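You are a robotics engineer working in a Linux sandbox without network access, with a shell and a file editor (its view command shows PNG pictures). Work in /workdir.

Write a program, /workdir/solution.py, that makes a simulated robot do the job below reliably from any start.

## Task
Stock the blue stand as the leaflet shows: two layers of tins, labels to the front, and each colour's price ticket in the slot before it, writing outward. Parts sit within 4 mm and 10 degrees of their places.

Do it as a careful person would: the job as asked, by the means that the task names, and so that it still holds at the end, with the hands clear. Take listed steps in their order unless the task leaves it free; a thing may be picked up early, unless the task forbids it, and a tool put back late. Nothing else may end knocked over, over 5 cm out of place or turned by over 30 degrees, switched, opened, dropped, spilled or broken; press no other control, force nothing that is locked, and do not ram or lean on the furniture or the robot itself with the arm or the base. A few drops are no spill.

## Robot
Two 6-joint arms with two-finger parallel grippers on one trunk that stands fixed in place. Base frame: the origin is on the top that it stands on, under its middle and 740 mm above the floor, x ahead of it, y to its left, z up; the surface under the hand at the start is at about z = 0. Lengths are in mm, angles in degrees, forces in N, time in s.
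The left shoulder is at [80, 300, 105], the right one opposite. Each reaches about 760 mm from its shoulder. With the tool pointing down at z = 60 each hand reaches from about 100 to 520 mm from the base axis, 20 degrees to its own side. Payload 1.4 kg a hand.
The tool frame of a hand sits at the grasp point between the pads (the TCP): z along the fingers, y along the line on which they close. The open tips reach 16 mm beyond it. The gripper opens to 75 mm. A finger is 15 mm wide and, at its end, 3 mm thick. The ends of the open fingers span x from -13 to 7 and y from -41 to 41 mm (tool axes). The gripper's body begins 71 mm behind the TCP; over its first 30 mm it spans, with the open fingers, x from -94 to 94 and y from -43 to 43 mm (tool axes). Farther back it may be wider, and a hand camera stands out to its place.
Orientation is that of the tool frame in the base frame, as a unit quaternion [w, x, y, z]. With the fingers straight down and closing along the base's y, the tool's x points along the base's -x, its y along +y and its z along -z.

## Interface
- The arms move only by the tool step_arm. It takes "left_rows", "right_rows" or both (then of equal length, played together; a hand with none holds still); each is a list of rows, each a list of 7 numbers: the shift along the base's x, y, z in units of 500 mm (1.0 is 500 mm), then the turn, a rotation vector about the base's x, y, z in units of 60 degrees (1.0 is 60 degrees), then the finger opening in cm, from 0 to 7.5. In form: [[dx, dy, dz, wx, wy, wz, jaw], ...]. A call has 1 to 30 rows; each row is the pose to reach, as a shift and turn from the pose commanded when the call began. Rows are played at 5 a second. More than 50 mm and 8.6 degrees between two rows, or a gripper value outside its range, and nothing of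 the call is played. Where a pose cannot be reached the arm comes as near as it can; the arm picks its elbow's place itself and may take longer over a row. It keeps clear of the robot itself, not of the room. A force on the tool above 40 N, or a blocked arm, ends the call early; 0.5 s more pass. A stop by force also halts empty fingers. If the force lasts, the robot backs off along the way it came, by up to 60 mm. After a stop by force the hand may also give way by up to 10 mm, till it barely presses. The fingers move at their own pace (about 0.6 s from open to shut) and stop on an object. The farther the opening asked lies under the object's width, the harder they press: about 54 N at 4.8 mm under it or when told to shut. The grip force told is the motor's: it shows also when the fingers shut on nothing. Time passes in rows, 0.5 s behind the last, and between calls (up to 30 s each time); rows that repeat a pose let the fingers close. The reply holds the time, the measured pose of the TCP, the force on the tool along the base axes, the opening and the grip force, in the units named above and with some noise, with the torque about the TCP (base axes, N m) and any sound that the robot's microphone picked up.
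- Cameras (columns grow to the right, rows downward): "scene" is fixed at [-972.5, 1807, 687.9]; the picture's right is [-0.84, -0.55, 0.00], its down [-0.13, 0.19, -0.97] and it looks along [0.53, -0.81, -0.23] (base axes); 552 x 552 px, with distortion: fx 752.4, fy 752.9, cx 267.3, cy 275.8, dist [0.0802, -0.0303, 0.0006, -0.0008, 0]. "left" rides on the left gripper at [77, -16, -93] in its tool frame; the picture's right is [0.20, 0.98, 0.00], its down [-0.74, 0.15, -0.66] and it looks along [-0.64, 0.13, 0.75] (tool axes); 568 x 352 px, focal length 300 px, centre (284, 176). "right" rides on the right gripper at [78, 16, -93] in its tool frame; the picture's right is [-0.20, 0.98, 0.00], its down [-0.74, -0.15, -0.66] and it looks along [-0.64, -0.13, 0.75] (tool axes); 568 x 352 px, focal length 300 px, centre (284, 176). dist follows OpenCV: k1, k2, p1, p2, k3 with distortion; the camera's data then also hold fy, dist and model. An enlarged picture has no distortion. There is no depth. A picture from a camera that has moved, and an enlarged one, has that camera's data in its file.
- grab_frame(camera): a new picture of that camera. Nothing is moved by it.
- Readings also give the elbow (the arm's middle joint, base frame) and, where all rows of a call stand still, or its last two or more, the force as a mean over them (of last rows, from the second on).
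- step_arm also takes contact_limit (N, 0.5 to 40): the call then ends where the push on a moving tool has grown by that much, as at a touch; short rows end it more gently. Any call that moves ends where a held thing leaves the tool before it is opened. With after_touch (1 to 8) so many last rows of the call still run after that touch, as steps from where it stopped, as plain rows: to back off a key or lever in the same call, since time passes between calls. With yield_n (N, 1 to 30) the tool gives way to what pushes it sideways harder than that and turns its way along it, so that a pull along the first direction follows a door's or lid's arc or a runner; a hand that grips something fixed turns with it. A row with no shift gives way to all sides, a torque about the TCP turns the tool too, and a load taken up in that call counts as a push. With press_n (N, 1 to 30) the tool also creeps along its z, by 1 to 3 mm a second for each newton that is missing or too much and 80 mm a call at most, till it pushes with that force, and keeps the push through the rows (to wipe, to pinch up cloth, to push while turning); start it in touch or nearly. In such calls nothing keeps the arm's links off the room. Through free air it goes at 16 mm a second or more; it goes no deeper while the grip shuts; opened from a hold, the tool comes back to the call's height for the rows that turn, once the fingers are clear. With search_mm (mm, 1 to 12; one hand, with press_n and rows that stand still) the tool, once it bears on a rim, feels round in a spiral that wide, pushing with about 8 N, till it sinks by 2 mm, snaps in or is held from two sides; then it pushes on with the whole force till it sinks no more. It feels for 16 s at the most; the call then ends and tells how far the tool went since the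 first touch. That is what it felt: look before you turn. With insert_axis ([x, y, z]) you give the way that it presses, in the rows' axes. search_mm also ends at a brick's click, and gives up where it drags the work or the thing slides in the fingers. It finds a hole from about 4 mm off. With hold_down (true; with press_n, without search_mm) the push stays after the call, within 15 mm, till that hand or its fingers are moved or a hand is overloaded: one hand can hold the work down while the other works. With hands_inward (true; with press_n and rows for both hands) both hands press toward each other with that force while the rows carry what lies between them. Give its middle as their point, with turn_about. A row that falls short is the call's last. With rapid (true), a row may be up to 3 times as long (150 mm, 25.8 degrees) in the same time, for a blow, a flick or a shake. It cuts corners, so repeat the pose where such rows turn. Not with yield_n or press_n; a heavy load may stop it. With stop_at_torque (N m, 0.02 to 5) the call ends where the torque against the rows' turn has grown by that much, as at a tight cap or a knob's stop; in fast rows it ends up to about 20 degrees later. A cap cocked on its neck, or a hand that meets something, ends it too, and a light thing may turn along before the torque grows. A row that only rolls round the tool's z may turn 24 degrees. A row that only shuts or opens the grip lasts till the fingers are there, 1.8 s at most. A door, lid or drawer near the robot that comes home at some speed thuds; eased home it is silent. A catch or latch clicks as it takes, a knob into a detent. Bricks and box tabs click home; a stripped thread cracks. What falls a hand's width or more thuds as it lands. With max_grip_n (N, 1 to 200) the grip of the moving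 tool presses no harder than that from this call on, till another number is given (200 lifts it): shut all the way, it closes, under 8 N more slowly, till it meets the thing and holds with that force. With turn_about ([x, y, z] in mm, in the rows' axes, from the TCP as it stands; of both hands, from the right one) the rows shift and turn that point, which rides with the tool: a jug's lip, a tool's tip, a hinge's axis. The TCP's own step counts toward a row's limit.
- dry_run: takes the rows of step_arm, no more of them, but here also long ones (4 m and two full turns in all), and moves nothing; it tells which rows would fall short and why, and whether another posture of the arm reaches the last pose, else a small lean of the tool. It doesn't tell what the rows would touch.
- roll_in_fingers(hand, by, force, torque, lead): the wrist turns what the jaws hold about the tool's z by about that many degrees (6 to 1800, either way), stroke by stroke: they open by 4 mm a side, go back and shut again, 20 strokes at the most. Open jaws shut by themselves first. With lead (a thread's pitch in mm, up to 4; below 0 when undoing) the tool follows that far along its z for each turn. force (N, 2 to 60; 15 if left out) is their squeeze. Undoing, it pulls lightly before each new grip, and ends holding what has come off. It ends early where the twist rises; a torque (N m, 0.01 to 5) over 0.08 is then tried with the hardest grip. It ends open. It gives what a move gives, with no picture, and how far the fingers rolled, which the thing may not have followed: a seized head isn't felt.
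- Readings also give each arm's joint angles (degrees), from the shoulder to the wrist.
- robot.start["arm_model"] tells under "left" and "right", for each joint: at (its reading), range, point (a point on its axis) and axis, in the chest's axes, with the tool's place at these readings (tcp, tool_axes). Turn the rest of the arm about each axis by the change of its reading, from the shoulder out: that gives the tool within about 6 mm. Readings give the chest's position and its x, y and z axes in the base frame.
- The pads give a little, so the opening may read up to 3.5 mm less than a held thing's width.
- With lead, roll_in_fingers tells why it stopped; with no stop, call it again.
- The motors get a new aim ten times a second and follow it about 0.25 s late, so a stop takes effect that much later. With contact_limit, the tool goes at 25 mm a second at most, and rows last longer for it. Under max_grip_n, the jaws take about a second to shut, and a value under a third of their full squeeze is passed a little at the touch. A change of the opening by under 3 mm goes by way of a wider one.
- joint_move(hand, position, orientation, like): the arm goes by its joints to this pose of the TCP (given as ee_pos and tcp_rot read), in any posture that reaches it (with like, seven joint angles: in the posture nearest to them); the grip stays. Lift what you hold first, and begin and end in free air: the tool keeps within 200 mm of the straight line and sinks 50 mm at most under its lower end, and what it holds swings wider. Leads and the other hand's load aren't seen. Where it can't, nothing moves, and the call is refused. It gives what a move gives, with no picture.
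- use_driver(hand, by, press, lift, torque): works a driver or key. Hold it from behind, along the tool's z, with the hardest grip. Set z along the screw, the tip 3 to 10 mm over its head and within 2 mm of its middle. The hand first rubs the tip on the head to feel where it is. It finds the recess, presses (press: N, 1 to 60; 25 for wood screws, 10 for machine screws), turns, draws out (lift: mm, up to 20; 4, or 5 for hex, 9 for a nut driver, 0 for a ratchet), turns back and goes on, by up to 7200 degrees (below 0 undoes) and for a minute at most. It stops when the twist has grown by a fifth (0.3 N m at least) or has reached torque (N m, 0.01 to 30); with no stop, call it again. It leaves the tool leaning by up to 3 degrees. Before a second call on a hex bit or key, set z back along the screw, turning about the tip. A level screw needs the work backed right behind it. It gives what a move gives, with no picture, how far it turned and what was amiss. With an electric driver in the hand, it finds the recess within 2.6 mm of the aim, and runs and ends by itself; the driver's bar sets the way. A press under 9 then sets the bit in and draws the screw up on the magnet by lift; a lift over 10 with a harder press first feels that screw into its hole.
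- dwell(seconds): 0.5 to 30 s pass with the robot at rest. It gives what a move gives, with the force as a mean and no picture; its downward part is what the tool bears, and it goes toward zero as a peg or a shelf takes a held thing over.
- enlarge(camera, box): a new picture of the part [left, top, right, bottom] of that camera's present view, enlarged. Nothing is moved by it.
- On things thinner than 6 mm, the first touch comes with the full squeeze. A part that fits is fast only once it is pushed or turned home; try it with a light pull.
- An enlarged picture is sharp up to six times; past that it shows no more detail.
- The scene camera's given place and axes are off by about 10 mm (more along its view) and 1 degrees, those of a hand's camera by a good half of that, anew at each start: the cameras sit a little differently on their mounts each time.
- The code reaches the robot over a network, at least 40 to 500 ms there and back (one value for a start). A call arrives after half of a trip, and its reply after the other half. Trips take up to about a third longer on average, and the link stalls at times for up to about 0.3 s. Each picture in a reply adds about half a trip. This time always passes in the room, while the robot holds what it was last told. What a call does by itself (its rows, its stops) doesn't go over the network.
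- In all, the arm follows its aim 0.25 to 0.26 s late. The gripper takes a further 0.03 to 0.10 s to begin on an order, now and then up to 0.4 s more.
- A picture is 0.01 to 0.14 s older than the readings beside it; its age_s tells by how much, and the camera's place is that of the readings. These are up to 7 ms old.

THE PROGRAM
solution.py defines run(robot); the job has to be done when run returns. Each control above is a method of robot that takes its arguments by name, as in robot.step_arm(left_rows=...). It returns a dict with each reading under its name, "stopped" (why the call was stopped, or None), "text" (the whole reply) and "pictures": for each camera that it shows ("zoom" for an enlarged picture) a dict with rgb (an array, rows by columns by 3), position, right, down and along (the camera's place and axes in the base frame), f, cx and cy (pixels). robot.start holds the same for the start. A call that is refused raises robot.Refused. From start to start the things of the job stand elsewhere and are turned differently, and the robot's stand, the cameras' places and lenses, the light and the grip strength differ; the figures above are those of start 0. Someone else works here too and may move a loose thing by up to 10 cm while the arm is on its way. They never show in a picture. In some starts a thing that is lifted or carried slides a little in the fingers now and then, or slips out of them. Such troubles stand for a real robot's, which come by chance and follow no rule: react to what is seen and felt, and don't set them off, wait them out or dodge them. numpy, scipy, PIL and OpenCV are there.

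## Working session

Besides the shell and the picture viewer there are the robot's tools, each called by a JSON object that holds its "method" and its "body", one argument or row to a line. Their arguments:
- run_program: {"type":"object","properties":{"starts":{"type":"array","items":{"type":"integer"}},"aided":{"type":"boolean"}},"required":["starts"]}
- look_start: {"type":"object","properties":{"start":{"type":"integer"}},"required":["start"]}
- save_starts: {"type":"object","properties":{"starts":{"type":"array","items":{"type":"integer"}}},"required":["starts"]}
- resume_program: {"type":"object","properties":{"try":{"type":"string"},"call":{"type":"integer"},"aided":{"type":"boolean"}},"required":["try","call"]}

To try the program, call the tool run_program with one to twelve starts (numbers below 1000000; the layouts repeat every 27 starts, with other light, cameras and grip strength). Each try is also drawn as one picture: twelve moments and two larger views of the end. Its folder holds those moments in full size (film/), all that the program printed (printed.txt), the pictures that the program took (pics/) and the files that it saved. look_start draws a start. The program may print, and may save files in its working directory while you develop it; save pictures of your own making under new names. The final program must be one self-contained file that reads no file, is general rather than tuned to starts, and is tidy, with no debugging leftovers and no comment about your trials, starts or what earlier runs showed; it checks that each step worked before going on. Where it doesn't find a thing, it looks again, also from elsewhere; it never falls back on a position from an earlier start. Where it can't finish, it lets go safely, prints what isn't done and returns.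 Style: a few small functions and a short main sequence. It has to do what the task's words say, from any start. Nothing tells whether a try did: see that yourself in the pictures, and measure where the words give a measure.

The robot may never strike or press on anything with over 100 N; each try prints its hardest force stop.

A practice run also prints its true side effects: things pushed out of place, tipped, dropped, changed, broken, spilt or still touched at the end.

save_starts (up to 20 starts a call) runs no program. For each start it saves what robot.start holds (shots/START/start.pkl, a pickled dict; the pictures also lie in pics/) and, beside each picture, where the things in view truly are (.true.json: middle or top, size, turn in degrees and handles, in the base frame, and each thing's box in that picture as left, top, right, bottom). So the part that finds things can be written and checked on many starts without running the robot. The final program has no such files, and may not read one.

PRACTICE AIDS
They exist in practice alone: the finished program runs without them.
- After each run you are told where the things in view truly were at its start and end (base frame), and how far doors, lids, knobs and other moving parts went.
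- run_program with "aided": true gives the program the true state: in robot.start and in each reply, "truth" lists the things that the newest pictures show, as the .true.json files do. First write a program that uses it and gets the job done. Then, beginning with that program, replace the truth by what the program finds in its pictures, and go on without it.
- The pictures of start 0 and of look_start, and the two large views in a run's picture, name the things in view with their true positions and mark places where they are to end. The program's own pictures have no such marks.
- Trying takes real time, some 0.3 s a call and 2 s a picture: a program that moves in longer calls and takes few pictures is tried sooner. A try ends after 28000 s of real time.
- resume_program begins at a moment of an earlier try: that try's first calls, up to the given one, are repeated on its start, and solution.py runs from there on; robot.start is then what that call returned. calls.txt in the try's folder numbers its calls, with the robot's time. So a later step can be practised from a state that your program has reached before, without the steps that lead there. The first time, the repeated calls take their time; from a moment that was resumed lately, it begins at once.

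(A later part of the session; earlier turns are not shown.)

```bash
cd /workdir; ls; ls dev src old | head -100; wc -l src/*.py
```

```text
dev
old
pics
runs
shots
solution.py
src
start0
dev:
Cs.pkl
G.pkl
G2.pkl
a.png
all.txt
arm0.py
b.png
b_vision_old.py
ba.py
ba2.py
c.png
cal.py
chain.py
cols.pkl
drops.py
dry75.pkl
e1.py
e2.py
e3.py
e4.py
e5.py
e6.py
ed.py
events.py
f1.py
f10.py
f2.py
f3.py
f4.py
f5.py
f6.py
f7.py
f8.py
f9.py
fake.py
fake2.py
fallen.pkl
foot.py
foot2.py
fr.py
g.pkl
g1.py
g2.py
h1.py
h10.py
h2.py
h3.py
h4.py
h5.py
h6.py
h7.py
h8.py
h9.py
hooks.py
joint.py
kin.py
lay.py
lib.py
lids.pkl
m0.png
m1.png
m2.png
m3.png
m4.png
mk.sh
mont.py
o1.txt
o2.txt
only_tickets.py
p1.py
p2.py
reach.py
reach2.py
refit.py
show.py
slips.py
state.py
t1.py
t2.py
t3.py
t4.py
t5.py
t6.py
t7.py
t8.py
t9.py
tex.pkl
tile.py
tinm.py
tinobs.pkl
tk.py
trace.py
truth.py
u1.py
u2.py
u3.py
u4.py
u5.py
u6.py
  100 src/a_geom.py
  243 src/b_vision.py
  353 src/c_things.py
  226 src/d_arm.py
  137 src/e_plan.py
  440 src/f_job.py
 1499 total
```

```bash
cd /workdir; cat src/f_job.py
```

```text
# ---------------------------------------------------------------- knowing where things are

class Scene:
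    """The arms, the things that they have seen, the goals taken up so far, and hints where a missing thing may be."""

    def __init__(self, robot):
        self.arms = [Arm(robot, name) for name in ('left', 'right')]
        self.things, self.stages, self.hints, self.unsure = [], [], [], True
        self.vacated, self.tries = [], 0  # where tins have stood on the trays; the carries spent on fallen ones

    @property
    def goals(self):
        return sum(self.stages, [])

    def missing(self, goals):
        return [goal for goal in goals if not any(t.sits(goal) for t in self.things)]

    def loose(self):
        return [t for t in self.things if not any(t.sits(goal) for goal in self.goals)]

    def exposed(self):
        return [t for t in self.things if not any(other.near(shift(z=2 * TIN_HALF) @ t.pose, 30) for other in self.things)]

    def lacking(self, shape):
        """The kind of each thing of this shape that is not known."""
        known = [t.kind for t in self.things if isinstance(t, shape)]
        return [kind for kind in range(4) for _ in range(shape.COUNT - known.count(kind))]

    def new(self, thing):
        return not any(t.same(thing) for t in self.things)

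    def note(self, thing):
        self.things[:] = [t for t in self.things if not t.same(thing)] + [thing]

    def forget(self, thing, radius):
        self.things[:] = [t for t in self.things if t is not thing]
        self.hints.append((thing, radius))
        self.unsure = True

    def go(self, arm, angles, things):
        """Move one arm; the other is parked first."""
        for other in self.arms:
            if other is not arm and not other.parked:
                travel(other, PARKED, things)
        travel(arm, angles, things)

    def discover(self, picture, levels):
        """Add the things in the picture that are not known yet: tins at these levels, and tickets."""
        lids = [Tin(None, T) for z in levels for T in find_lids(picture, z + TIN_HALF)
                if on_stand(T) == (z > LEVELS[0]) and abs(T[1, 3]) < 530]
        lids = list(filter(self.new, lids))
        for guess in filter(self.new, lids + find_tickets(picture)):
            thing = guess.read(picture, blockers(picture, self.things + lids, guess))
            if thing:
                self.note(thing)
            else:
                self.hints.append((guess, 30))

    def discover_fallen(self, picture):
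        for kind in set(self.lacking(Tin)):
            thing, sure = find_fallen_tin(picture, kind, self.things)
            if sure:
                self.note(thing)
            elif thing:
                self.hints += [(thing, 30)] * 2

    def get_bearings(self, arm):
        """Calibrate an arm by looking at the stand from various sides."""
        targets, taken = grid([-80, -20, 60], np.linspace(-260, 260, 11), [20]), []
        weights = np.ones(len(targets))
        arm.set_jaw(8)
        while len(arm.sights) < 9:
            if len(taken) == 25:
                raise Trouble('the stand is not to be found')
            angles, seen = best_view(arm, targets, weights, self.things, taken, 520)
            taken.append(angles)
            weights[seen] *= .4
            self.go(arm, angles, self.things)
            picture = arm.snap(self.things)
            if len(arm.sights) > 4:
                self.discover(picture, LEVELS[:1])

    def search(self, shape):
        """Look round till all things of this shape are known."""
        targets, taken = shape.AREA.copy(), {arm: [] for arm in self.arms}
        for view in range(24):
            if not self.lacking(shape):
                return
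            for guess, radius in self.hints:
                if isinstance(guess, shape):
                    middle = np.r_[apply(guess.pose, guess.SKIN).mean(0)[:2], apply(guess.pose, guess.SKIN)[:, 2].max(), 1.5 * .85 ** view]
                    targets = np.vstack([targets, middle + RNG.uniform(-radius, radius, (8, 4)) * [1, 1, 0, 0]])
            self.hints = [hint for hint in self.hints if not isinstance(hint[0], shape)]
            known = [t.pose[:2, 3] for t in self.things if isinstance(t, shape) and t.pose[2, 3] < LEVELS[0] + 5]
            targets = targets[[all(norm(target[:2] - at) > 40 for at in known) for target in targets]]
            options = [(arm, *best_view(arm, targets[:, :3], targets[:, 3], self.things + self.goals, taken[arm],
                                        320 - 4 * view, shape.SLANT)) for arm in self.arms]
            arm, angles, seen = max(options, key=lambda option: option[2] @ targets[:, 3] * (.35 if option[0].parked else 1))
            taken[arm].append(angles)
            targets[seen, 3] *= .35
            arm.set_jaw(8)
            self.go(arm, angles, self.things + self.goals)
            picture = arm.snap(self.things)
            self.discover(picture, LEVELS)
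            if len(self.lacking(Tin)) <= 2 or view > 11:
                self.discover_fallen(picture)

    def measure(self, picture, thing, least=25):
        return thing.fit(picture, thing.at_rest(), thing.RESTING, blockers(picture, self.things, thing), least)

    def view(self, arm, things, taken):
        """Bring the camera to where it sees the first of these things well, and as many of the others as it can."""
        tops = [points[points[:, 2] >= np.median(points[:, 2])] for points in (apply(t.pose, t.SKIN) for t in things)]
        weights = np.concatenate([np.full(len(top), (1 if k else 5) / len(top)) for k, top in enumerate(tops)])
        taken.append(best_view(arm, np.vstack(tops), weights, self.things + self.goals, taken, 240)[0])
        self.go(arm, taken[-1], self.things + self.goals)

    def locate(self, arm, thing):
        """Measure where a resting thing is: from here, else from elsewhere. One that is not there is forgotten."""
        taken = []
        while True:
            picture = arm.snap(self.things)
            found = self.measure(picture, thing)
            self.discover(picture, LEVELS[abs(LEVELS - thing.pose[2, 3]) < 10])
            if found or thing not in self.things:
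                return picture
            if len(taken) == 2:
                self.forget(thing, 100)
                return picture
            self.view(arm, [thing], taken)

    def inspect(self, things):
        """Measure these things anew."""
        left = sorted(things, key=lambda t: t.pose[1, 3])
        while left:
            arm = min(self.arms, key=lambda arm: norm((arm.base - left[0].pose)[:3, 3]))
            self.view(arm, left, [])
            picture = self.locate(arm, left.pop(0))
            left = [t for t in left if t in self.things
                    and not (t.near(picture.camera, 260) and self.measure(picture, t, 60))]


# ---------------------------------------------------------------- handling things

ELBOW_ROOM = 150  # that is kept free round a fallen tin


class Job(Scene):
    def attempt(self, step, *arguments):
        """Do a step and tell whether it went well; if not, get the hands into free air."""
        try:
            step(*arguments)
            return True
        except Trouble as trouble:
            print('%s: %s' % (step.__name__, trouble))
        for arm in self.arms:
            if len(arm.way_out) and not arm.lost:
                arm.shun(arm.way_out[0])
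            with suppress(Trouble):
                arm.set_jaw(arm.jaw or (0 if arm.held else arm.opening))
                arm.withdraw()
        return False

    def catch_up(self):
        """Check what a thing that slipped may have hit, and look for whatever has gone missing."""
        for arm in self.arms:
            if arm.lost:
                (thing, ends), arm.lost = arm.lost, None
                thing.pose = arm.origin
                self.forget(thing, 30)
                self.hints += [(type(thing)(thing.kind, shift(x, y, 20)), radius) for x, y in ends for radius in (60, 120, 240)]
                self.attempt(self.inspect, [t for t in self.exposed() if norm(t.pose[:2, 3] - ends).min() < 130])
        if self.unsure:
            for shape in Ticket, Tin:
                self.attempt(self.search, shape)
        self.hints, self.unsure = [], False

    def take(self, arm, thing, hold):
        """Look again from just above the thing; if all is as planned, grip it and lift it clear."""
        before, loose = thing.at_rest(), self.loose()
        arm.set_jaw(thing.OPENING)
        self.go(arm, ways(arm, thing, before, hold, obstacles(arm, self.things, thing))[0][-1], self.things)
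        there = arm.tool
        self.locate(arm, thing)
        T = thing.at_rest()
        if (thing not in self.things or self.loose() != loose or norm((arm.tool - there)[:3, 3]) > 15
                or not type(thing)(thing.kind, T).near(before, 7, 10)):
            return arm.shun(joints(arm.base, before @ hold))
        arm.way_out, laden = ways(arm, thing, T, hold, obstacles(arm, self.things, thing))
        arm.follow(arm.way_out[-2::-1], 10)
        arm.settle(T @ hold, 1.8)
        arm.opening, arm.origin = thing.OPENING, T
        arm.set_jaw(0)
        if abs(arm.gap - thing.WIDTH) > min(4, .6 * thing.WIDTH):
            raise Trouble('the grip missed')
        if isinstance(thing, Tin) and not (thing.fallen or on_stand(T) or any(thing.near(V, 40) for V in self.vacated)):
            self.vacated.append(T)
        arm.held, arm.hold, arm.way_out = thing, thing.gripped(inv(T) @ arm.tool), laden
        arm.withdraw()
        self.check_hold(arm)

    def check_hold(self, arm):
        """See how the held thing lies in the fingers; if that is not as it was, it may have slid down."""
        picture, thing = arm.snap(self.things), arm.held
        expected, hidden = arm.tool @ inv(arm.hold), blockers(picture, self.things, thing)
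        fits = [(0, expected), (thing.fit(picture, expected, thing.HELD, hidden), thing.pose)]
        if fits[1][0] < .65:
            fits += [(thing.fit(picture, shift(z=-z) @ expected, 14 * thing.HELD, hidden) - .05, thing.pose) for z in (0, 16, 32)]
        thing.pose = max(fits, key=lambda fit: fit[0])[1]
        arm.hold = inv(thing.pose) @ arm.tool

    def leave(self, arm, plan):
        """Set the held thing down where the plan says, let go, and see where it and its neighbours came to rest."""
        thing, solids, T = arm.held, obstacles(arm, self.things), None
        for _ in range(4):
            earlier, T = T, plan.leaving(arm)
            if earlier is not None and np.allclose(earlier, T):
                break
            self.go(arm, ways(arm, thing, T, arm.hold, solids)[1][-1], self.things)
            self.check_hold(arm)
        arm.way_out = ways(arm, thing, T, arm.hold, solids)[1]
        arm.follow(arm.way_out[-2:1:-1], 12)
        arm.settle(links(arm.base, arm.way_out[2])[-1], 2.5)
        self.check_hold(arm)
        (insert if isinstance(thing, Ticket) else set_down)(arm, T, shift(*thing.way_out(T, solids)[0]))
        arm.way_out, arm.held, thing.pose = ways(arm, thing, T, arm.hold, solids)[0], None, T
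        arm.set_jaw(thing.OPENING)
        arm.withdraw()
        picture = self.locate(arm, thing)
        for other in self.things:
            if other is not thing and other.near(T, 70):
                self.measure(picture, other, 60)

    def put_back(self, arm):
        """Set the held thing down where it was or where there is room; failing that, right below the hand."""
        thing = arm.held
        spots = [arm.origin] + self.free(thing, self.vacated * isinstance(thing, Tin))
        plan = Plan(self.arms, thing, spots, np.zeros((len(spots), thing.TURNS)), self.things, 0)
        for step in (self.leave, arm, plan), (self.leave, arm, plan), (let_go, arm):
            if arm.held:
                self.attempt(*step)

    def room(self, thing, T):
        """How far the thing would be, at T, from the walls and the other things."""
        return distance(ROOM[1:] + [solid for t in self.things if t is not thing for solid in t.solids()], apply(T, thing.SKIN)).min()

    def free(self, thing, spots):
        return [T for T in spots if self.room(thing, T) > -4 and not any(t is not thing and t.near(T, 40) for t in self.things)]

    def plan_to_goal(self, thing, goal, spare):
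        """On its way, the thing may be gripped anew where it stands, at other kinds' places, or on a tray near the stand."""
        stage = next(stage for stage in self.stages if goal in stage)
        vacated = sorted([T for T in self.vacated if T[1, 3] * thing.pose[1, 3] > 0 and isinstance(thing, Tin)],
                         key=lambda T: abs(T[1, 3]))
        places = [other.pose for other in stage if other.kind != goal.kind]
        spots = [goal.pose] + self.free(thing, places + [thing.at_rest()]) + self.free(thing, vacated)[:1]
        ends = np.full((len(spots), thing.TURNS), np.inf)
        ends[0, 0] = 0
        return Plan(self.arms, thing, spots, ends, self.things, spare)

    def bare_spots(self):
        """Spots on the table behind and before each tray, clear of the arms' feet."""
        sites, spots = np.array(self.vacated + [t.pose for t in self.things])[:, :2, 3], []
        for side in 1, -1:
            xs = sites[sites[:, 1] * side > 250, 0]
            spots += [shift(np.median(xs) + way * x, side * y, TIN_HALF)
                      for x, y in ((185, 320), (185, 400), (245, 360)) for way in (1, -1) if len(xs) > 4]
        return [T for T in spots if T[0, 3] > -300 and all(norm((T - arm.base)[:2, 3]) > 170 for arm in self.arms)]

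    def plan_aside(self, tin, fallen, spare):
        """Stand the fallen tin, or one that is in its way, on any free spot. A fallen one may first be laid between two."""
        upright = self.free(tin, [goal.pose for goal in self.stages[0]] + self.vacated + self.bare_spots())
        upright = [T for T in upright if tin is fallen or not fallen.near(T, ELBOW_ROOM)]
        lying = [shift(*(A + B)[:2, 3] / 2, A[2, 3] - TIN_HALF + TIN_RADIUS) @ turn(2, np.arctan2(*(B - A)[1::-1, 3])) @ turn(1, np.pi / 2)
                 for A in upright for B in upright if tin is fallen and 40 < norm((A - B)[:2, 3]) < 110 and A[2, 3] == B[2, 3]]
        spots = upright + self.free(tin, lying) + [tin.at_rest()]
        ends = np.full((len(spots), tin.TURNS), np.inf)
        for end, T in zip(ends, upright):
            end[:] = 5 * np.exp(-self.room(tin, T) / 10) + 2 * (T[2, 3] < LEVELS[0])
        return Plan(self.arms, tin, spots, ends, self.things, spare)

    def best_plan(self, goal, spare):
        """The plan for the loose thing that is best brought to the goal; for the first layer, far ones are preferred."""
        loose = [t for t in self.loose() if t.like(goal) and not t.fallen]
        plans = [self.plan_to_goal(t, goal, spare) for t in [t for t in loose if on_stand(t.pose)] or loose]
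        far_first = (goal.pose[2, 3] < 100) / 20
        return min(plans, key=lambda plan: plan.cost - far_first * abs((plan.thing.pose - goal.pose)[1, 3]), default=None)

    def options(self, goals):
        """What might be done next, the most welcome first: pairs of a plan and the goal that it serves, if any."""
        fallen, astray = [t for t in self.things if t.fallen], [t for t in self.loose() if on_stand(t.pose)]
        goals = [goal for goal in goals if not any(t.near(goal.pose, ELBOW_ROOM) for t in fallen)]
        goals.sort(key=lambda goal: not any(t.like(goal) for t in astray))
        yield from ((self.plan_aside(tin, tin, 2), None) for tin in fallen)
        yield from ((self.best_plan(goal, spare), goal) for goal in goals for spare in (4, 1.5))
        yield from ((self.best_plan(goal, -goal.tries / 3), goal) for goal in goals)
        for tin in fallen:
            beside = [t for t in self.exposed() if isinstance(t, Tin) and tin.near(t.pose, ELBOW_ROOM) and (tin.pose - t.pose)[2, 3] < 60]
            beside.sort(key=lambda t: norm((t.pose - tin.pose)[:3, 3]))
            yield from ((self.plan_aside(t, tin, 0), None) for t in beside)
            yield self.plan_aside(tin, tin, -6), None

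    def carry(self, plan):
        """Take a thing and set it down again. Fallen tins that may have moved by it are then looked at afresh."""
        arm, unsteady = plan.arm, [t for t in self.things if t.fallen and t.near(plan.thing.pose, ELBOW_ROOM)]
        went_well = self.attempt(self.take, arm, plan.thing, plan.hold)
        if not arm.held:
            return self.doubt([] if went_well else [plan.thing])
        for _ in range(3):
            if arm.held:
                self.attempt(self.leave, arm, plan)
        if arm.held:
            self.put_back(arm)
            unsteady = self.loose()
        self.doubt(unsteady)

    def doubt(self, things):
        for thing in things:
            self.forget(thing, 30)

    def advance(self, goals):
        """Make one carry. If none can be made, look again."""
        for plan, goal in self.options(goals):
            if plan and np.isfinite(plan.cost):
                (goal or self).tries += 1
                return self.carry(plan)
        for goal in goals:
            goal.tries += 4
        self.doubt(self.loose())
        self.unsure = True

    def fill(self):
        """Fill the goals, stage by stage."""
        self.catch_up()
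        while self.missing(self.goals):
            goals = [goal for goal in next(filter(None, map(self.missing, self.stages))) if goal.tries < 15]
            if not goals or self.tries > 30:
                raise Trouble('the %s cannot be placed' % self.missing(self.goals)[0])
            self.advance(goals)
            self.catch_up()

    def complete(self, goals):
        """Take up one more stage: fill it, measure all that shows on the stand anew, and put right what is off."""
        self.stages.append(goals)
        self.fill()
        self.attempt(self.inspect, [t for t in self.exposed() if on_stand(t.pose)])
        self.fill()

    def rest(self):
        for arm in self.arms * 2:
            if not arm.parked:
                self.attempt(travel, arm, PARKED, self.things + self.goals)


def foot_miss(arm, T):
    return ((arm.held.pose - T) @ arm.held.FOOT)[:3, 3]


def set_down(arm, T, above):
    """Lower the held tin onto its place; if it lands beside it, lift it and allow for that."""
    allowance = np.zeros(3)
    for _ in range(4):
        arm.move(shift(*allowance) @ above @ T @ arm.hold, 5)
        arm.move(shift(*allowance - (0, 0, 1)) @ T @ arm.hold, 2.5, touching=True)
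        miss = foot_miss(arm, T)
        if miss[2] > 4:
            raise Trouble('the tin does not get down')
        if norm(miss[:2]) < 1:
            return
        allowance[:2] -= .6 * miss[:2].clip(-2.5, 2.5)


def insert(arm, T, above):
    """Try the held ticket's foot in the slot; once it sinks, push it home."""
    allowance = np.zeros(3)
    for aside in 0, 0, 0, 1.5, -1.5, 0, 2.8, -2.8:
        allowance[1] += aside
        arm.move(shift(*allowance) @ above @ T @ arm.hold, 4)
        arm.move(shift(*allowance - (0, 0, 11)) @ above @ T @ arm.hold, 2, touching=True)
        miss = foot_miss(arm, above @ T)
        if miss[2] < -8.3:
            arm.move(shift(z=-3) @ T @ arm.hold, 3, touching=True)
            if foot_miss(arm, T)[2] < 2.5:
                return
        allowance[:2] = RNG.normal(0, .5, 2) + .5 * (allowance - miss)[:2]
    raise Trouble('the ticket does not go into its slot')


def let_go(arm):
    """Lower the held thing till it rests on something, and open the fingers."""
    with suppress(Trouble):
        for _ in range(40):
            T = shift(z=-10) @ arm.tool
            arm.follow([arm.reach(T)], 4)
            if arm.tool[2, 3] > T[2, 3] + 5:
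                break
    arm.held, arm.way_out = None, [arm.reach(shift(z=60) @ arm.tool)]
    arm.set_jaw(arm.opening)
    arm.withdraw()


def wake(arm):
    """From wherever the hand is: up, a little inward, and into the parked posture."""
    swing, raised = arm.angles[0], shift(z=30) @ arm.tool
    higher = shift(*(raised[:3, 3] + (-25 * np.cos(swing), -25 * np.sin(swing), 60))) @ grip(swing, 25 * DEG)
    arm.follow([joints(arm.base, raised), joints(arm.base, higher), np.r_[swing, np.array([-25, 85, 80, 0, 0]) * DEG]])
    arm.follow(PARKED)


def farthest_first(goals, arms):
    """The places that only one arm reaches come first; those between the arms serve for handing over till then."""
    middle = np.mean([arm.base[1, 3] for arm in arms]).clip(-60, 60)
    return sorted(goals, key=lambda goal: -abs(goal.pose[1, 3] - middle))


def tightest_first(goals, arms, things):
    """The ticket nearest to an arm's foot comes first, while the other slots are free for gripping it anew."""
    gaps = [[norm((t.pose - arm.base)[:2, 3]) for t in things if t.like(goal) for arm in arms] for goal in goals]
    return [goals[k] for k in np.argsort([min(gap, default=FAR) for gap in gaps])]


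def run(robot):
    job = Job(robot)
    lower, upper = ([Tin(k // 2, shift(0, (3.5 - k) * PITCH, z)) for k in range(8)] for z in LEVELS[1:])
    tickets = [Ticket(k, Ticket(k, shift(SLOT_X, y, Ticket.LEVEL)).at_rest()) for k, y in enumerate(SLOT_YS)]
    try:
        for arm in job.arms:
            wake(arm)
        for arm in job.arms:
            job.get_bearings(arm)
        job.complete(farthest_first(lower, job.arms))
        job.complete(farthest_first(upper, job.arms))
        job.complete(tightest_first(tickets, job.arms, job.things))
    except Trouble as trouble:
        print('stopped:', trouble)
    job.rest()
    for goal in job.missing(lower + upper + tickets):
        print('not done:', goal)
```

```bash
cd /workdir; cat src/a_geom.py src/d_arm.py
```

```text
"""Stock the blue stand: two layers of tins, labels to the front, then the four price tickets."""
from contextlib import suppress

import cv2
import numpy as np
from scipy.ndimage import gaussian_filter1d, maximum_filter
from scipy.signal import fftconvolve
from scipy.spatial import ConvexHull
from scipy.spatial.transform import Rotation

DEG, FAR = np.pi / 180, 2000
RNG = np.random.default_rng(0)


# ---------------------------------------------------------------- poses (4 x 4 matrices, also stacked)

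def pose(rotation, position):
    T = np.zeros(np.broadcast_shapes(np.shape(rotation)[:-2], np.shape(position)[:-1]) + (4, 4))
    T[..., :3, :3], T[..., :3, 3], T[..., 3, 3] = rotation, position, 1
    return T


def shift(x=0, y=0, z=0):
    return pose(np.eye(3), np.stack(np.broadcast_arrays(x, y, z), -1))


def turn(axis, angle):
    i, j = (axis + 1) % 3, (axis + 2) % 3
    T = np.tile(np.eye(4), np.shape(angle) + (1, 1))
    T[..., i, i] = T[..., j, j] = np.cos(angle)
    T[..., j, i] = np.sin(angle)
    T[..., i, j] = -T[..., j, i]
    return T


def inv(T):
    back = np.swapaxes(T[..., :3, :3], -1, -2)
    return pose(back, -(back @ T[..., :3, 3:])[..., 0])


def apply(T, points):
    return np.asarray(points) @ np.swapaxes(T[..., :3, :3], -1, -2) + T[..., None, :3, 3]


def from_vector(v):
    """Pose from a shift and a rotation vector."""
    v = np.array(v, float)
    return pose(Rotation.from_rotvec(v[..., 3:].reshape(-1, 3)).as_matrix().reshape(v.shape[:-1] + (3, 3)), v[..., :3])


def to_vector(T):
    rotation = Rotation.from_matrix(T[..., :3, :3].reshape(-1, 3, 3)).as_rotvec()
    return np.concatenate([T[..., :3, 3], rotation.reshape(T.shape[:-2] + (3,))], -1)


def norm(v):
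    return np.linalg.norm(v, axis=-1)


def grid(*axes):
    return np.stack(np.meshgrid(*axes, indexing='ij'), -1).reshape(-1, len(axes)).astype(float)


# ---------------------------------------------------------------- kinematics

UPPER, FORE, WRIST, TCP = 264.0, 252.2, 74.0, shift(44, 0, 166.3)
CHAIN = [(shift(), 2), (shift(20), 1), (shift(z=UPPER), 1), (shift(z=FORE), 1), (shift(z=WRIST), 0), (shift(), 2)]
LIMITS = np.array([[-140, -80, 20, -74, -75, -118], [140, 110, 155, 101.7, 75, 118]]) * DEG


def links(base, q):
    """The frames of the six joints and, last, of the tool."""
    frames = [base]
    for i, (offset, axis) in enumerate(CHAIN):
        frames.append(frames[-1] @ offset @ turn(axis, q[..., i]))
    return frames[1:] + [frames[-1] @ TCP]


def joints(base, T):
    """Joint angles for a tool pose; out of reach, the elbow is straight."""
    T = inv(base) @ T @ inv(TCP)
    swing = np.arctan2(T[..., 1, 3], T[..., 0, 3])
    T = turn(2, -swing) @ T
    pitch = np.arctan2(T[..., 0, 2], T[..., 2, 2]) % (2 * np.pi)
    out, up = T[..., 0, 3] - 20 - WRIST * np.sin(pitch), T[..., 2, 3] - WRIST * np.cos(pitch)
    elbow = np.arccos(np.clip((out ** 2 + up ** 2 - UPPER ** 2 - FORE ** 2) / (2 * UPPER * FORE), -1, 1))
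    shoulder = np.arctan2(out, up) - np.arctan2(FORE * np.sin(elbow), UPPER + FORE * np.cos(elbow))
    return np.stack([swing, shoulder, elbow, pitch - shoulder - elbow, -np.arcsin(np.clip(T[..., 1, 2], -1, 1)),
                     np.arctan2(T[..., 1, 0], T[..., 1, 1])], -1)


def margin(q):
    """Degrees left to the nearest joint limit, or to where the wrist gets too near the base's axis."""
    out = 20 + np.sin(np.cumsum(q[..., 1:4], -1)) @ [UPPER, FORE, WRIST]
    return np.minimum(np.minimum(q - LIMITS[0], LIMITS[1] - q).min(-1) / DEG, (out - 40) / 5)


def grip(azimuth, tilt):
    """Fingers down, closing level; the camera looks toward azimuth and the fingers lean that way by tilt."""
    return turn(2, azimuth) @ turn(1, np.pi - tilt)


# ---------------------------------------------------------------- an arm: its calibration, its shape and its moves

class Trouble(Exception):
    pass


# What is calibrated: the arm's base in the world (6), joint offsets (6), the camera's seat (6),
# how the joints give under the hand's weight (6), and a tin's weight as a share of the hand's (1).
USUAL = np.r_[np.zeros(18), np.array([0, 1.7, 1.3, 2.3, 5.7, 2]) * DEG / 1000, .25]
DOUBT = np.r_[40, 80, 1.5, np.array([.5, .6, 4, .1, .8, .8, 3, 3, 3]) * DEG, 6, 6, 6, np.full(3, .6 * DEG),
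              np.array([.1, 1.5, 1.5, 3, 3, 3]) * DEG / 1000, .15]
WOBBLE = spread(.7, .7, .7, .2, .2, .2)  # of the camera, about its calibrated pose
PLAY = np.array([.13, .25, .16, .23, .31, .15]) * DEG  # by which friction keeps each joint behind its aim
SAG = np.array([0, 1.2, 1.45, 7.7, 7, 9]) * DEG / 1000  # of each joint per mm of a tin's lever
PARKED = np.array([0, -35, 67, 58, 0, 0]) * DEG

FINGER = [(x, r, z, r) for z, r, xs in ((13, 2.5, (-8, 2)), (0, 3, (-14, 4)), (-15, 4, (-20, 5)), (-30, 6, (-28, -10, 5)),
                                        (-48, 8, (-45, -20, 4)), (-68, 11, (-78, -50, -22, 5))) for x in xs]
HAND = [(x, y, -78, 12) for x in (-84, -44, -5) for y in (-30, 30)] + [
    (-44, 0, -105, 31), (-44, 0, -138, 31), (-44, 0, -170, 32), (-81, 0, -98, 17), (85, -18, -103, 19), (35, -9, -120, 10)]
FOREARM = np.array([(0, 0, 0, 55), (0, 0, 85, 45), (0, 0, 170, 45)])
JOINT_BOX = np.array([(0, 0, 0, 50), (-67, -12, 52, 30), (-67, 12, 52, 30)]
                     + [(x, y, z, 14) for x in (-54, -81) for y, z in ((-16, 76), (-9, 87), (0, 90), (9, 87), (16, 76))])


def levers(frames, point):
    """The lever of a weight at this point of the tool about each joint."""
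    at = apply(frames[-1], [point])[..., 0, :]
    return np.stack([(np.cross(at - F[..., :3, 3], [0, 0, -1]) * F[..., :3, axis]).sum(-1)
                     for F, (_, axis) in zip(frames, CHAIN)], -1)


def wobble(M):
    """The camera's wobble as a covariance of the pose M of what it sees."""
    carry = to_vector(inv(M) @ from_vector(np.eye(6) * 1e-5) @ M).T * 1e5
    return carry @ WOBBLE @ carry.T


class Arm:
    """Angles and poses are the true ones, in the world's frame, unless they are called readings or aims."""

    def __init__(self, robot, name):
        self.robot, self.name, self.side = robot, name, 1 if name == 'left' else -1
        self.nominal = shift(60, 300 * self.side, 105)
        self.held, self.hold, self.origin = None, None, None  # the thing, the tool's pose in its frame, where it stood
        self.lost, self.jaw, self.opening, self.way_out = None, 75, 75, []
        self.setbacks = np.zeros((0, 6))  # angles at which work has failed
        self.sights, self.params, self.covariance, self.touch_up = [], USUAL, np.eye(len(USUAL)), np.eye(4)
        self.read(robot.start)
        self.aim = self.reading
        self.seat = inv(links(self.nominal, self.reading)[-1]) @ camera_pose(robot.start['pictures'][name])
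        self.develop(robot.start['pictures'][name])

    def read(self, reply):
        w, *axis = reply[self.name + '_tcp_rot']
        self.reading = joints(self.nominal, pose(Rotation.from_quat(axis + [w]).as_matrix(), reply[self.name + '_ee_pos']))
        self.gap = reply[self.name + '_finger_gap']

    @property
    def load(self):
        return float(isinstance(self.held, Tin))

    @property
    def carried(self):
        return apply(inv(self.hold), self.held.SKIN) if self.held else np.zeros((0, 3))

    @property
    def base(self):
        return self.touch_up @ self.base_for(self.params)

    @property
    def mount(self):
        return self.seat @ from_vector(self.params[12:18])

    @property
    def angles(self):
        return self.reading + self.error(self.reading + self.params[6:12], self.load, self.params)

    @property
    def tool(self):
        return links(self.base, self.angles)[-1]

    @property
    def parked(self):
        return abs(self.angles - PARKED).max() < 8 * DEG

    def base_for(self, params):
        return from_vector(params[..., :6]) @ shift(-305, 50) @ self.nominal

    def error(self, angles, load, params):
        """How far the joints truly are beyond their readings."""
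        frames = links(self.nominal, angles)
        weight = levers(frames, (-44, 0, -110)) + params[..., 24:] * load * levers(frames, (0, 0, 20))
        return params[..., 6:12] + params[..., 18:24] * weight

    def misfit(self, readings, loads, Ms):
        """How the stand's expected poses differ from the seen ones, and the derivatives by the parameters."""
        params = self.params + np.vstack([0 * DOUBT, np.diag(DOUBT) * 1e-4])[:, None]
        angles = readings + self.error(readings + params[..., 6:12], loads, params)
        cameras = links(self.base_for(params), angles)[-1] @ self.seat @ from_vector(params[..., 12:18])
        off = to_vector(inv(cameras @ Ms))
        return off[0], (off[1:] - off[0]).transpose(1, 2, 0) * 1e4

    def calibrate(self):
        readings, loads, Ms, weights = map(np.array, zip(*self.sights))
        for _ in range(3 if len(Ms) < 20 else 1):
            off, J = self.misfit(readings, loads, Ms)
            trust = weights / (1 + off[:, None] @ weights @ off[..., None] / 20)
            self.covariance = np.linalg.inv(np.eye(len(USUAL)) + (J.transpose(0, 2, 1) @ trust @ J).sum(0))
            slope = (self.params - USUAL) / DOUBT + (off[:, None] @ trust @ J).sum(0)[0]
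            self.params = self.params - self.covariance @ slope * DOUBT

    def develop(self, data):
        self.picture = Picture(data, self.tool @ self.mount, placed(inv(self.mount), self.hand_solids()))
        return self.picture

    def snap(self, things):
        """A picture. Where it shows the stand, that improves the calibration and sets the arm right hereabouts."""
        self.touch_up = np.eye(4)
        picture = self.develop(self.robot.grab_frame(camera=self.name)['pictures'][self.name])
        M = inv(picture.camera)
        J = self.misfit(self.reading[None], self.load, M)[1][0]
        doubt = J @ self.covariance @ J.T + wobble(M)
        M, information, good = fit_stand(picture, doubt, blockers(picture, things))
        if good.sum() > 40 and good.mean() > .55:
            weight = np.linalg.inv(4 * np.linalg.inv(information + 1e-3 * np.linalg.inv(doubt)) + wobble(M))
            self.sights.append((self.reading, [self.load], M, weight))
            self.calibrate()
            self.touch_up = inv(self.tool @ self.mount @ M)
            picture.camera = inv(M)
        return picture

    def hand_solids(self):
        finger = np.vstack([box((-11, 0, 15), (5, 3, 16)), box((-80, 0, -80), (10, 20, -64))]) + [0, self.gap / 2, 0]
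        return [hull(finger), hull(finger * [1, -1, 1]), block((-90, -60, -105), (0, 60, -72))]

    def spheres(self, angles, gap, carried=np.zeros((0, 3))):
        """Middles and radii of spheres that cover the arm from the elbow on, with what it carries."""
        frames, finger = links(self.base, angles), np.array(FINGER) + [0, gap / 2, 0, 0]
        hand = np.vstack([finger, finger * [1, -1, 1, 1], np.array(HAND) * [1, self.side, 1, 1]])
        parts = (frames[2], FOREARM), (frames[3], JOINT_BOX), (frames[-1], hand)
        middles = [apply(F, part[:, :3]) for F, part in parts] + [apply(frames[-1], carried)]
        return np.concatenate(middles, -2), np.r_[FOREARM[:, 3], JOINT_BOX[:, 3], hand[:, 3], np.zeros(carried.shape[-2])]

    def margin(self, angles):
        return np.minimum(margin(angles), margin(angles - self.params[6:12]))

    def leeway(self, angles, gap):
        """How much nearer the robot, which goes by its readings, would let the hand come to the upper arm."""
        readings = angles - self.params[6:12]
        middles, radii = self.spheres(readings, gap)
        points = apply(inv(links(self.base, readings)[1]), middles) - (8, 0, 3)
        return (norm(points - points.clip(0) * [0, 0, 1]) - radii - 47)[..., len(FOREARM) + len(JOINT_BOX):].min(-1)

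    def reach(self, T, pivot=None):
        """Angles for tool poses. Those out of reach lean outward about the pivot as little as will do."""
        pivot = (T[..., :3, 3] if pivot is None else pivot)[..., None, :]
        frame = pose(np.eye(3), pivot) @ turn(2, yaw(self.base) + joints(self.base, T)[..., :1])
        angles = joints(self.base, frame @ turn(1, -np.arange(0, 43, 3) * DEG) @ inv(frame) @ T[..., None, :, :])
        first = np.minimum(self.margin(angles), 2.5).argmax(-1)
        return np.take_along_axis(angles, first[..., None, None], -2)[..., 0, :]

    def play(self, aims, **options):
        start, T = links(self.nominal, self.aim)[-1], links(self.nominal, aims)[-1]
        rows = np.c_[(T - start)[:, :3, 3] / 500, to_vector(T @ inv(start))[:, 3:] / (60 * DEG), [self.jaw / 10] * len(T)]
        try:
            reply = self.robot.step_arm(**{self.name + '_rows': rows.tolist()}, **options)
        except self.robot.Refused as refusal:
            raise Trouble(refusal)
        self.read(reply)
        self.aim = self.reading if reply['stopped'] else aims[-1]
        if self.held and ('left the tool' in (reply['stopped'] or '') or self.gap < self.held.WIDTH / 3):
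            self.lost, self.held = (self.held, np.array([self.held.pose[:2, 3], self.tool[:2, 3]])), None
            raise Trouble('it slipped out of the fingers')
        if self.held:
            self.held.pose = self.tool @ inv(self.hold)
        if reply['stopped']:
            raise Trouble(reply['stopped'])

    def follow(self, path, pace=28, touching=False):
        """Go through these angles, easing in and out and leading each joint by its play and its sag."""
        path = np.vstack([self.angles, path])
        path = np.vstack([np.linspace(a, b, 8, endpoint=False) for a, b in zip(path, path[1:])] + [path[-1]])
        tools = links(self.base, path)[-1]
        steps = to_vector(inv(tools[:-1]) @ tools[1:])
        arc = np.r_[0, np.cumsum(np.maximum(norm(steps[:, :3]), 330 * norm(steps[:, 3:])) + 1e-9)]
        calls = int(arc[-1] / pace / 28) + 1
        share = np.linspace(0, 1, int(arc[-1] / pace / calls) + 3)
        for call in range(calls):
            along = arc[-1] * (call + share ** 2 * (3 - 2 * share)) / calls
            angles = np.transpose([np.interp(along, arc, column) for column in path.T])
            lead = PLAY * np.tanh(np.diff(angles, axis=0) / (.004 * DEG))
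            load = self.load * (1 - touching * along[1:, None] / arc[-1])
            lead -= SAG * load * levers(links(self.nominal, angles[1:]), (0, 0, 20))
            self.play(angles[1:] - self.error(angles[1:], self.load, self.params) + lead)
            if not touching:
                self.aim = self.reading + lead[-1] + np.clip((self.aim - self.reading - lead[-1]) / 2, -.1 * DEG, .1 * DEG)

    def move(self, T, pace, touching=False):
        self.follow(joints(self.base, T), pace, touching)

    def settle(self, T, within):
        """Bring the TCP this near to a place that it has been sent to."""
        for _ in range(3):
            miss = norm((self.tool - T)[:3, 3])
            if miss > 8:
                raise Trouble('something is in the way')
            if miss > within:
                self.move(T, 4)

    def withdraw(self):
        """Follow the way out from the last place of work, from the present height on."""
        higher = [angles for angles in self.way_out if links(self.base, angles)[-1][2, 3] > self.tool[2, 3] + 2]
        if higher:
            self.follow(higher, 13)
        self.way_out = []

    def shun(self, angles):
        self.setbacks = np.vstack([self.setbacks, angles])

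    def set_jaw(self, opening):
        if opening != self.jaw:
            self.jaw = opening
            self.play(self.aim[None])
```

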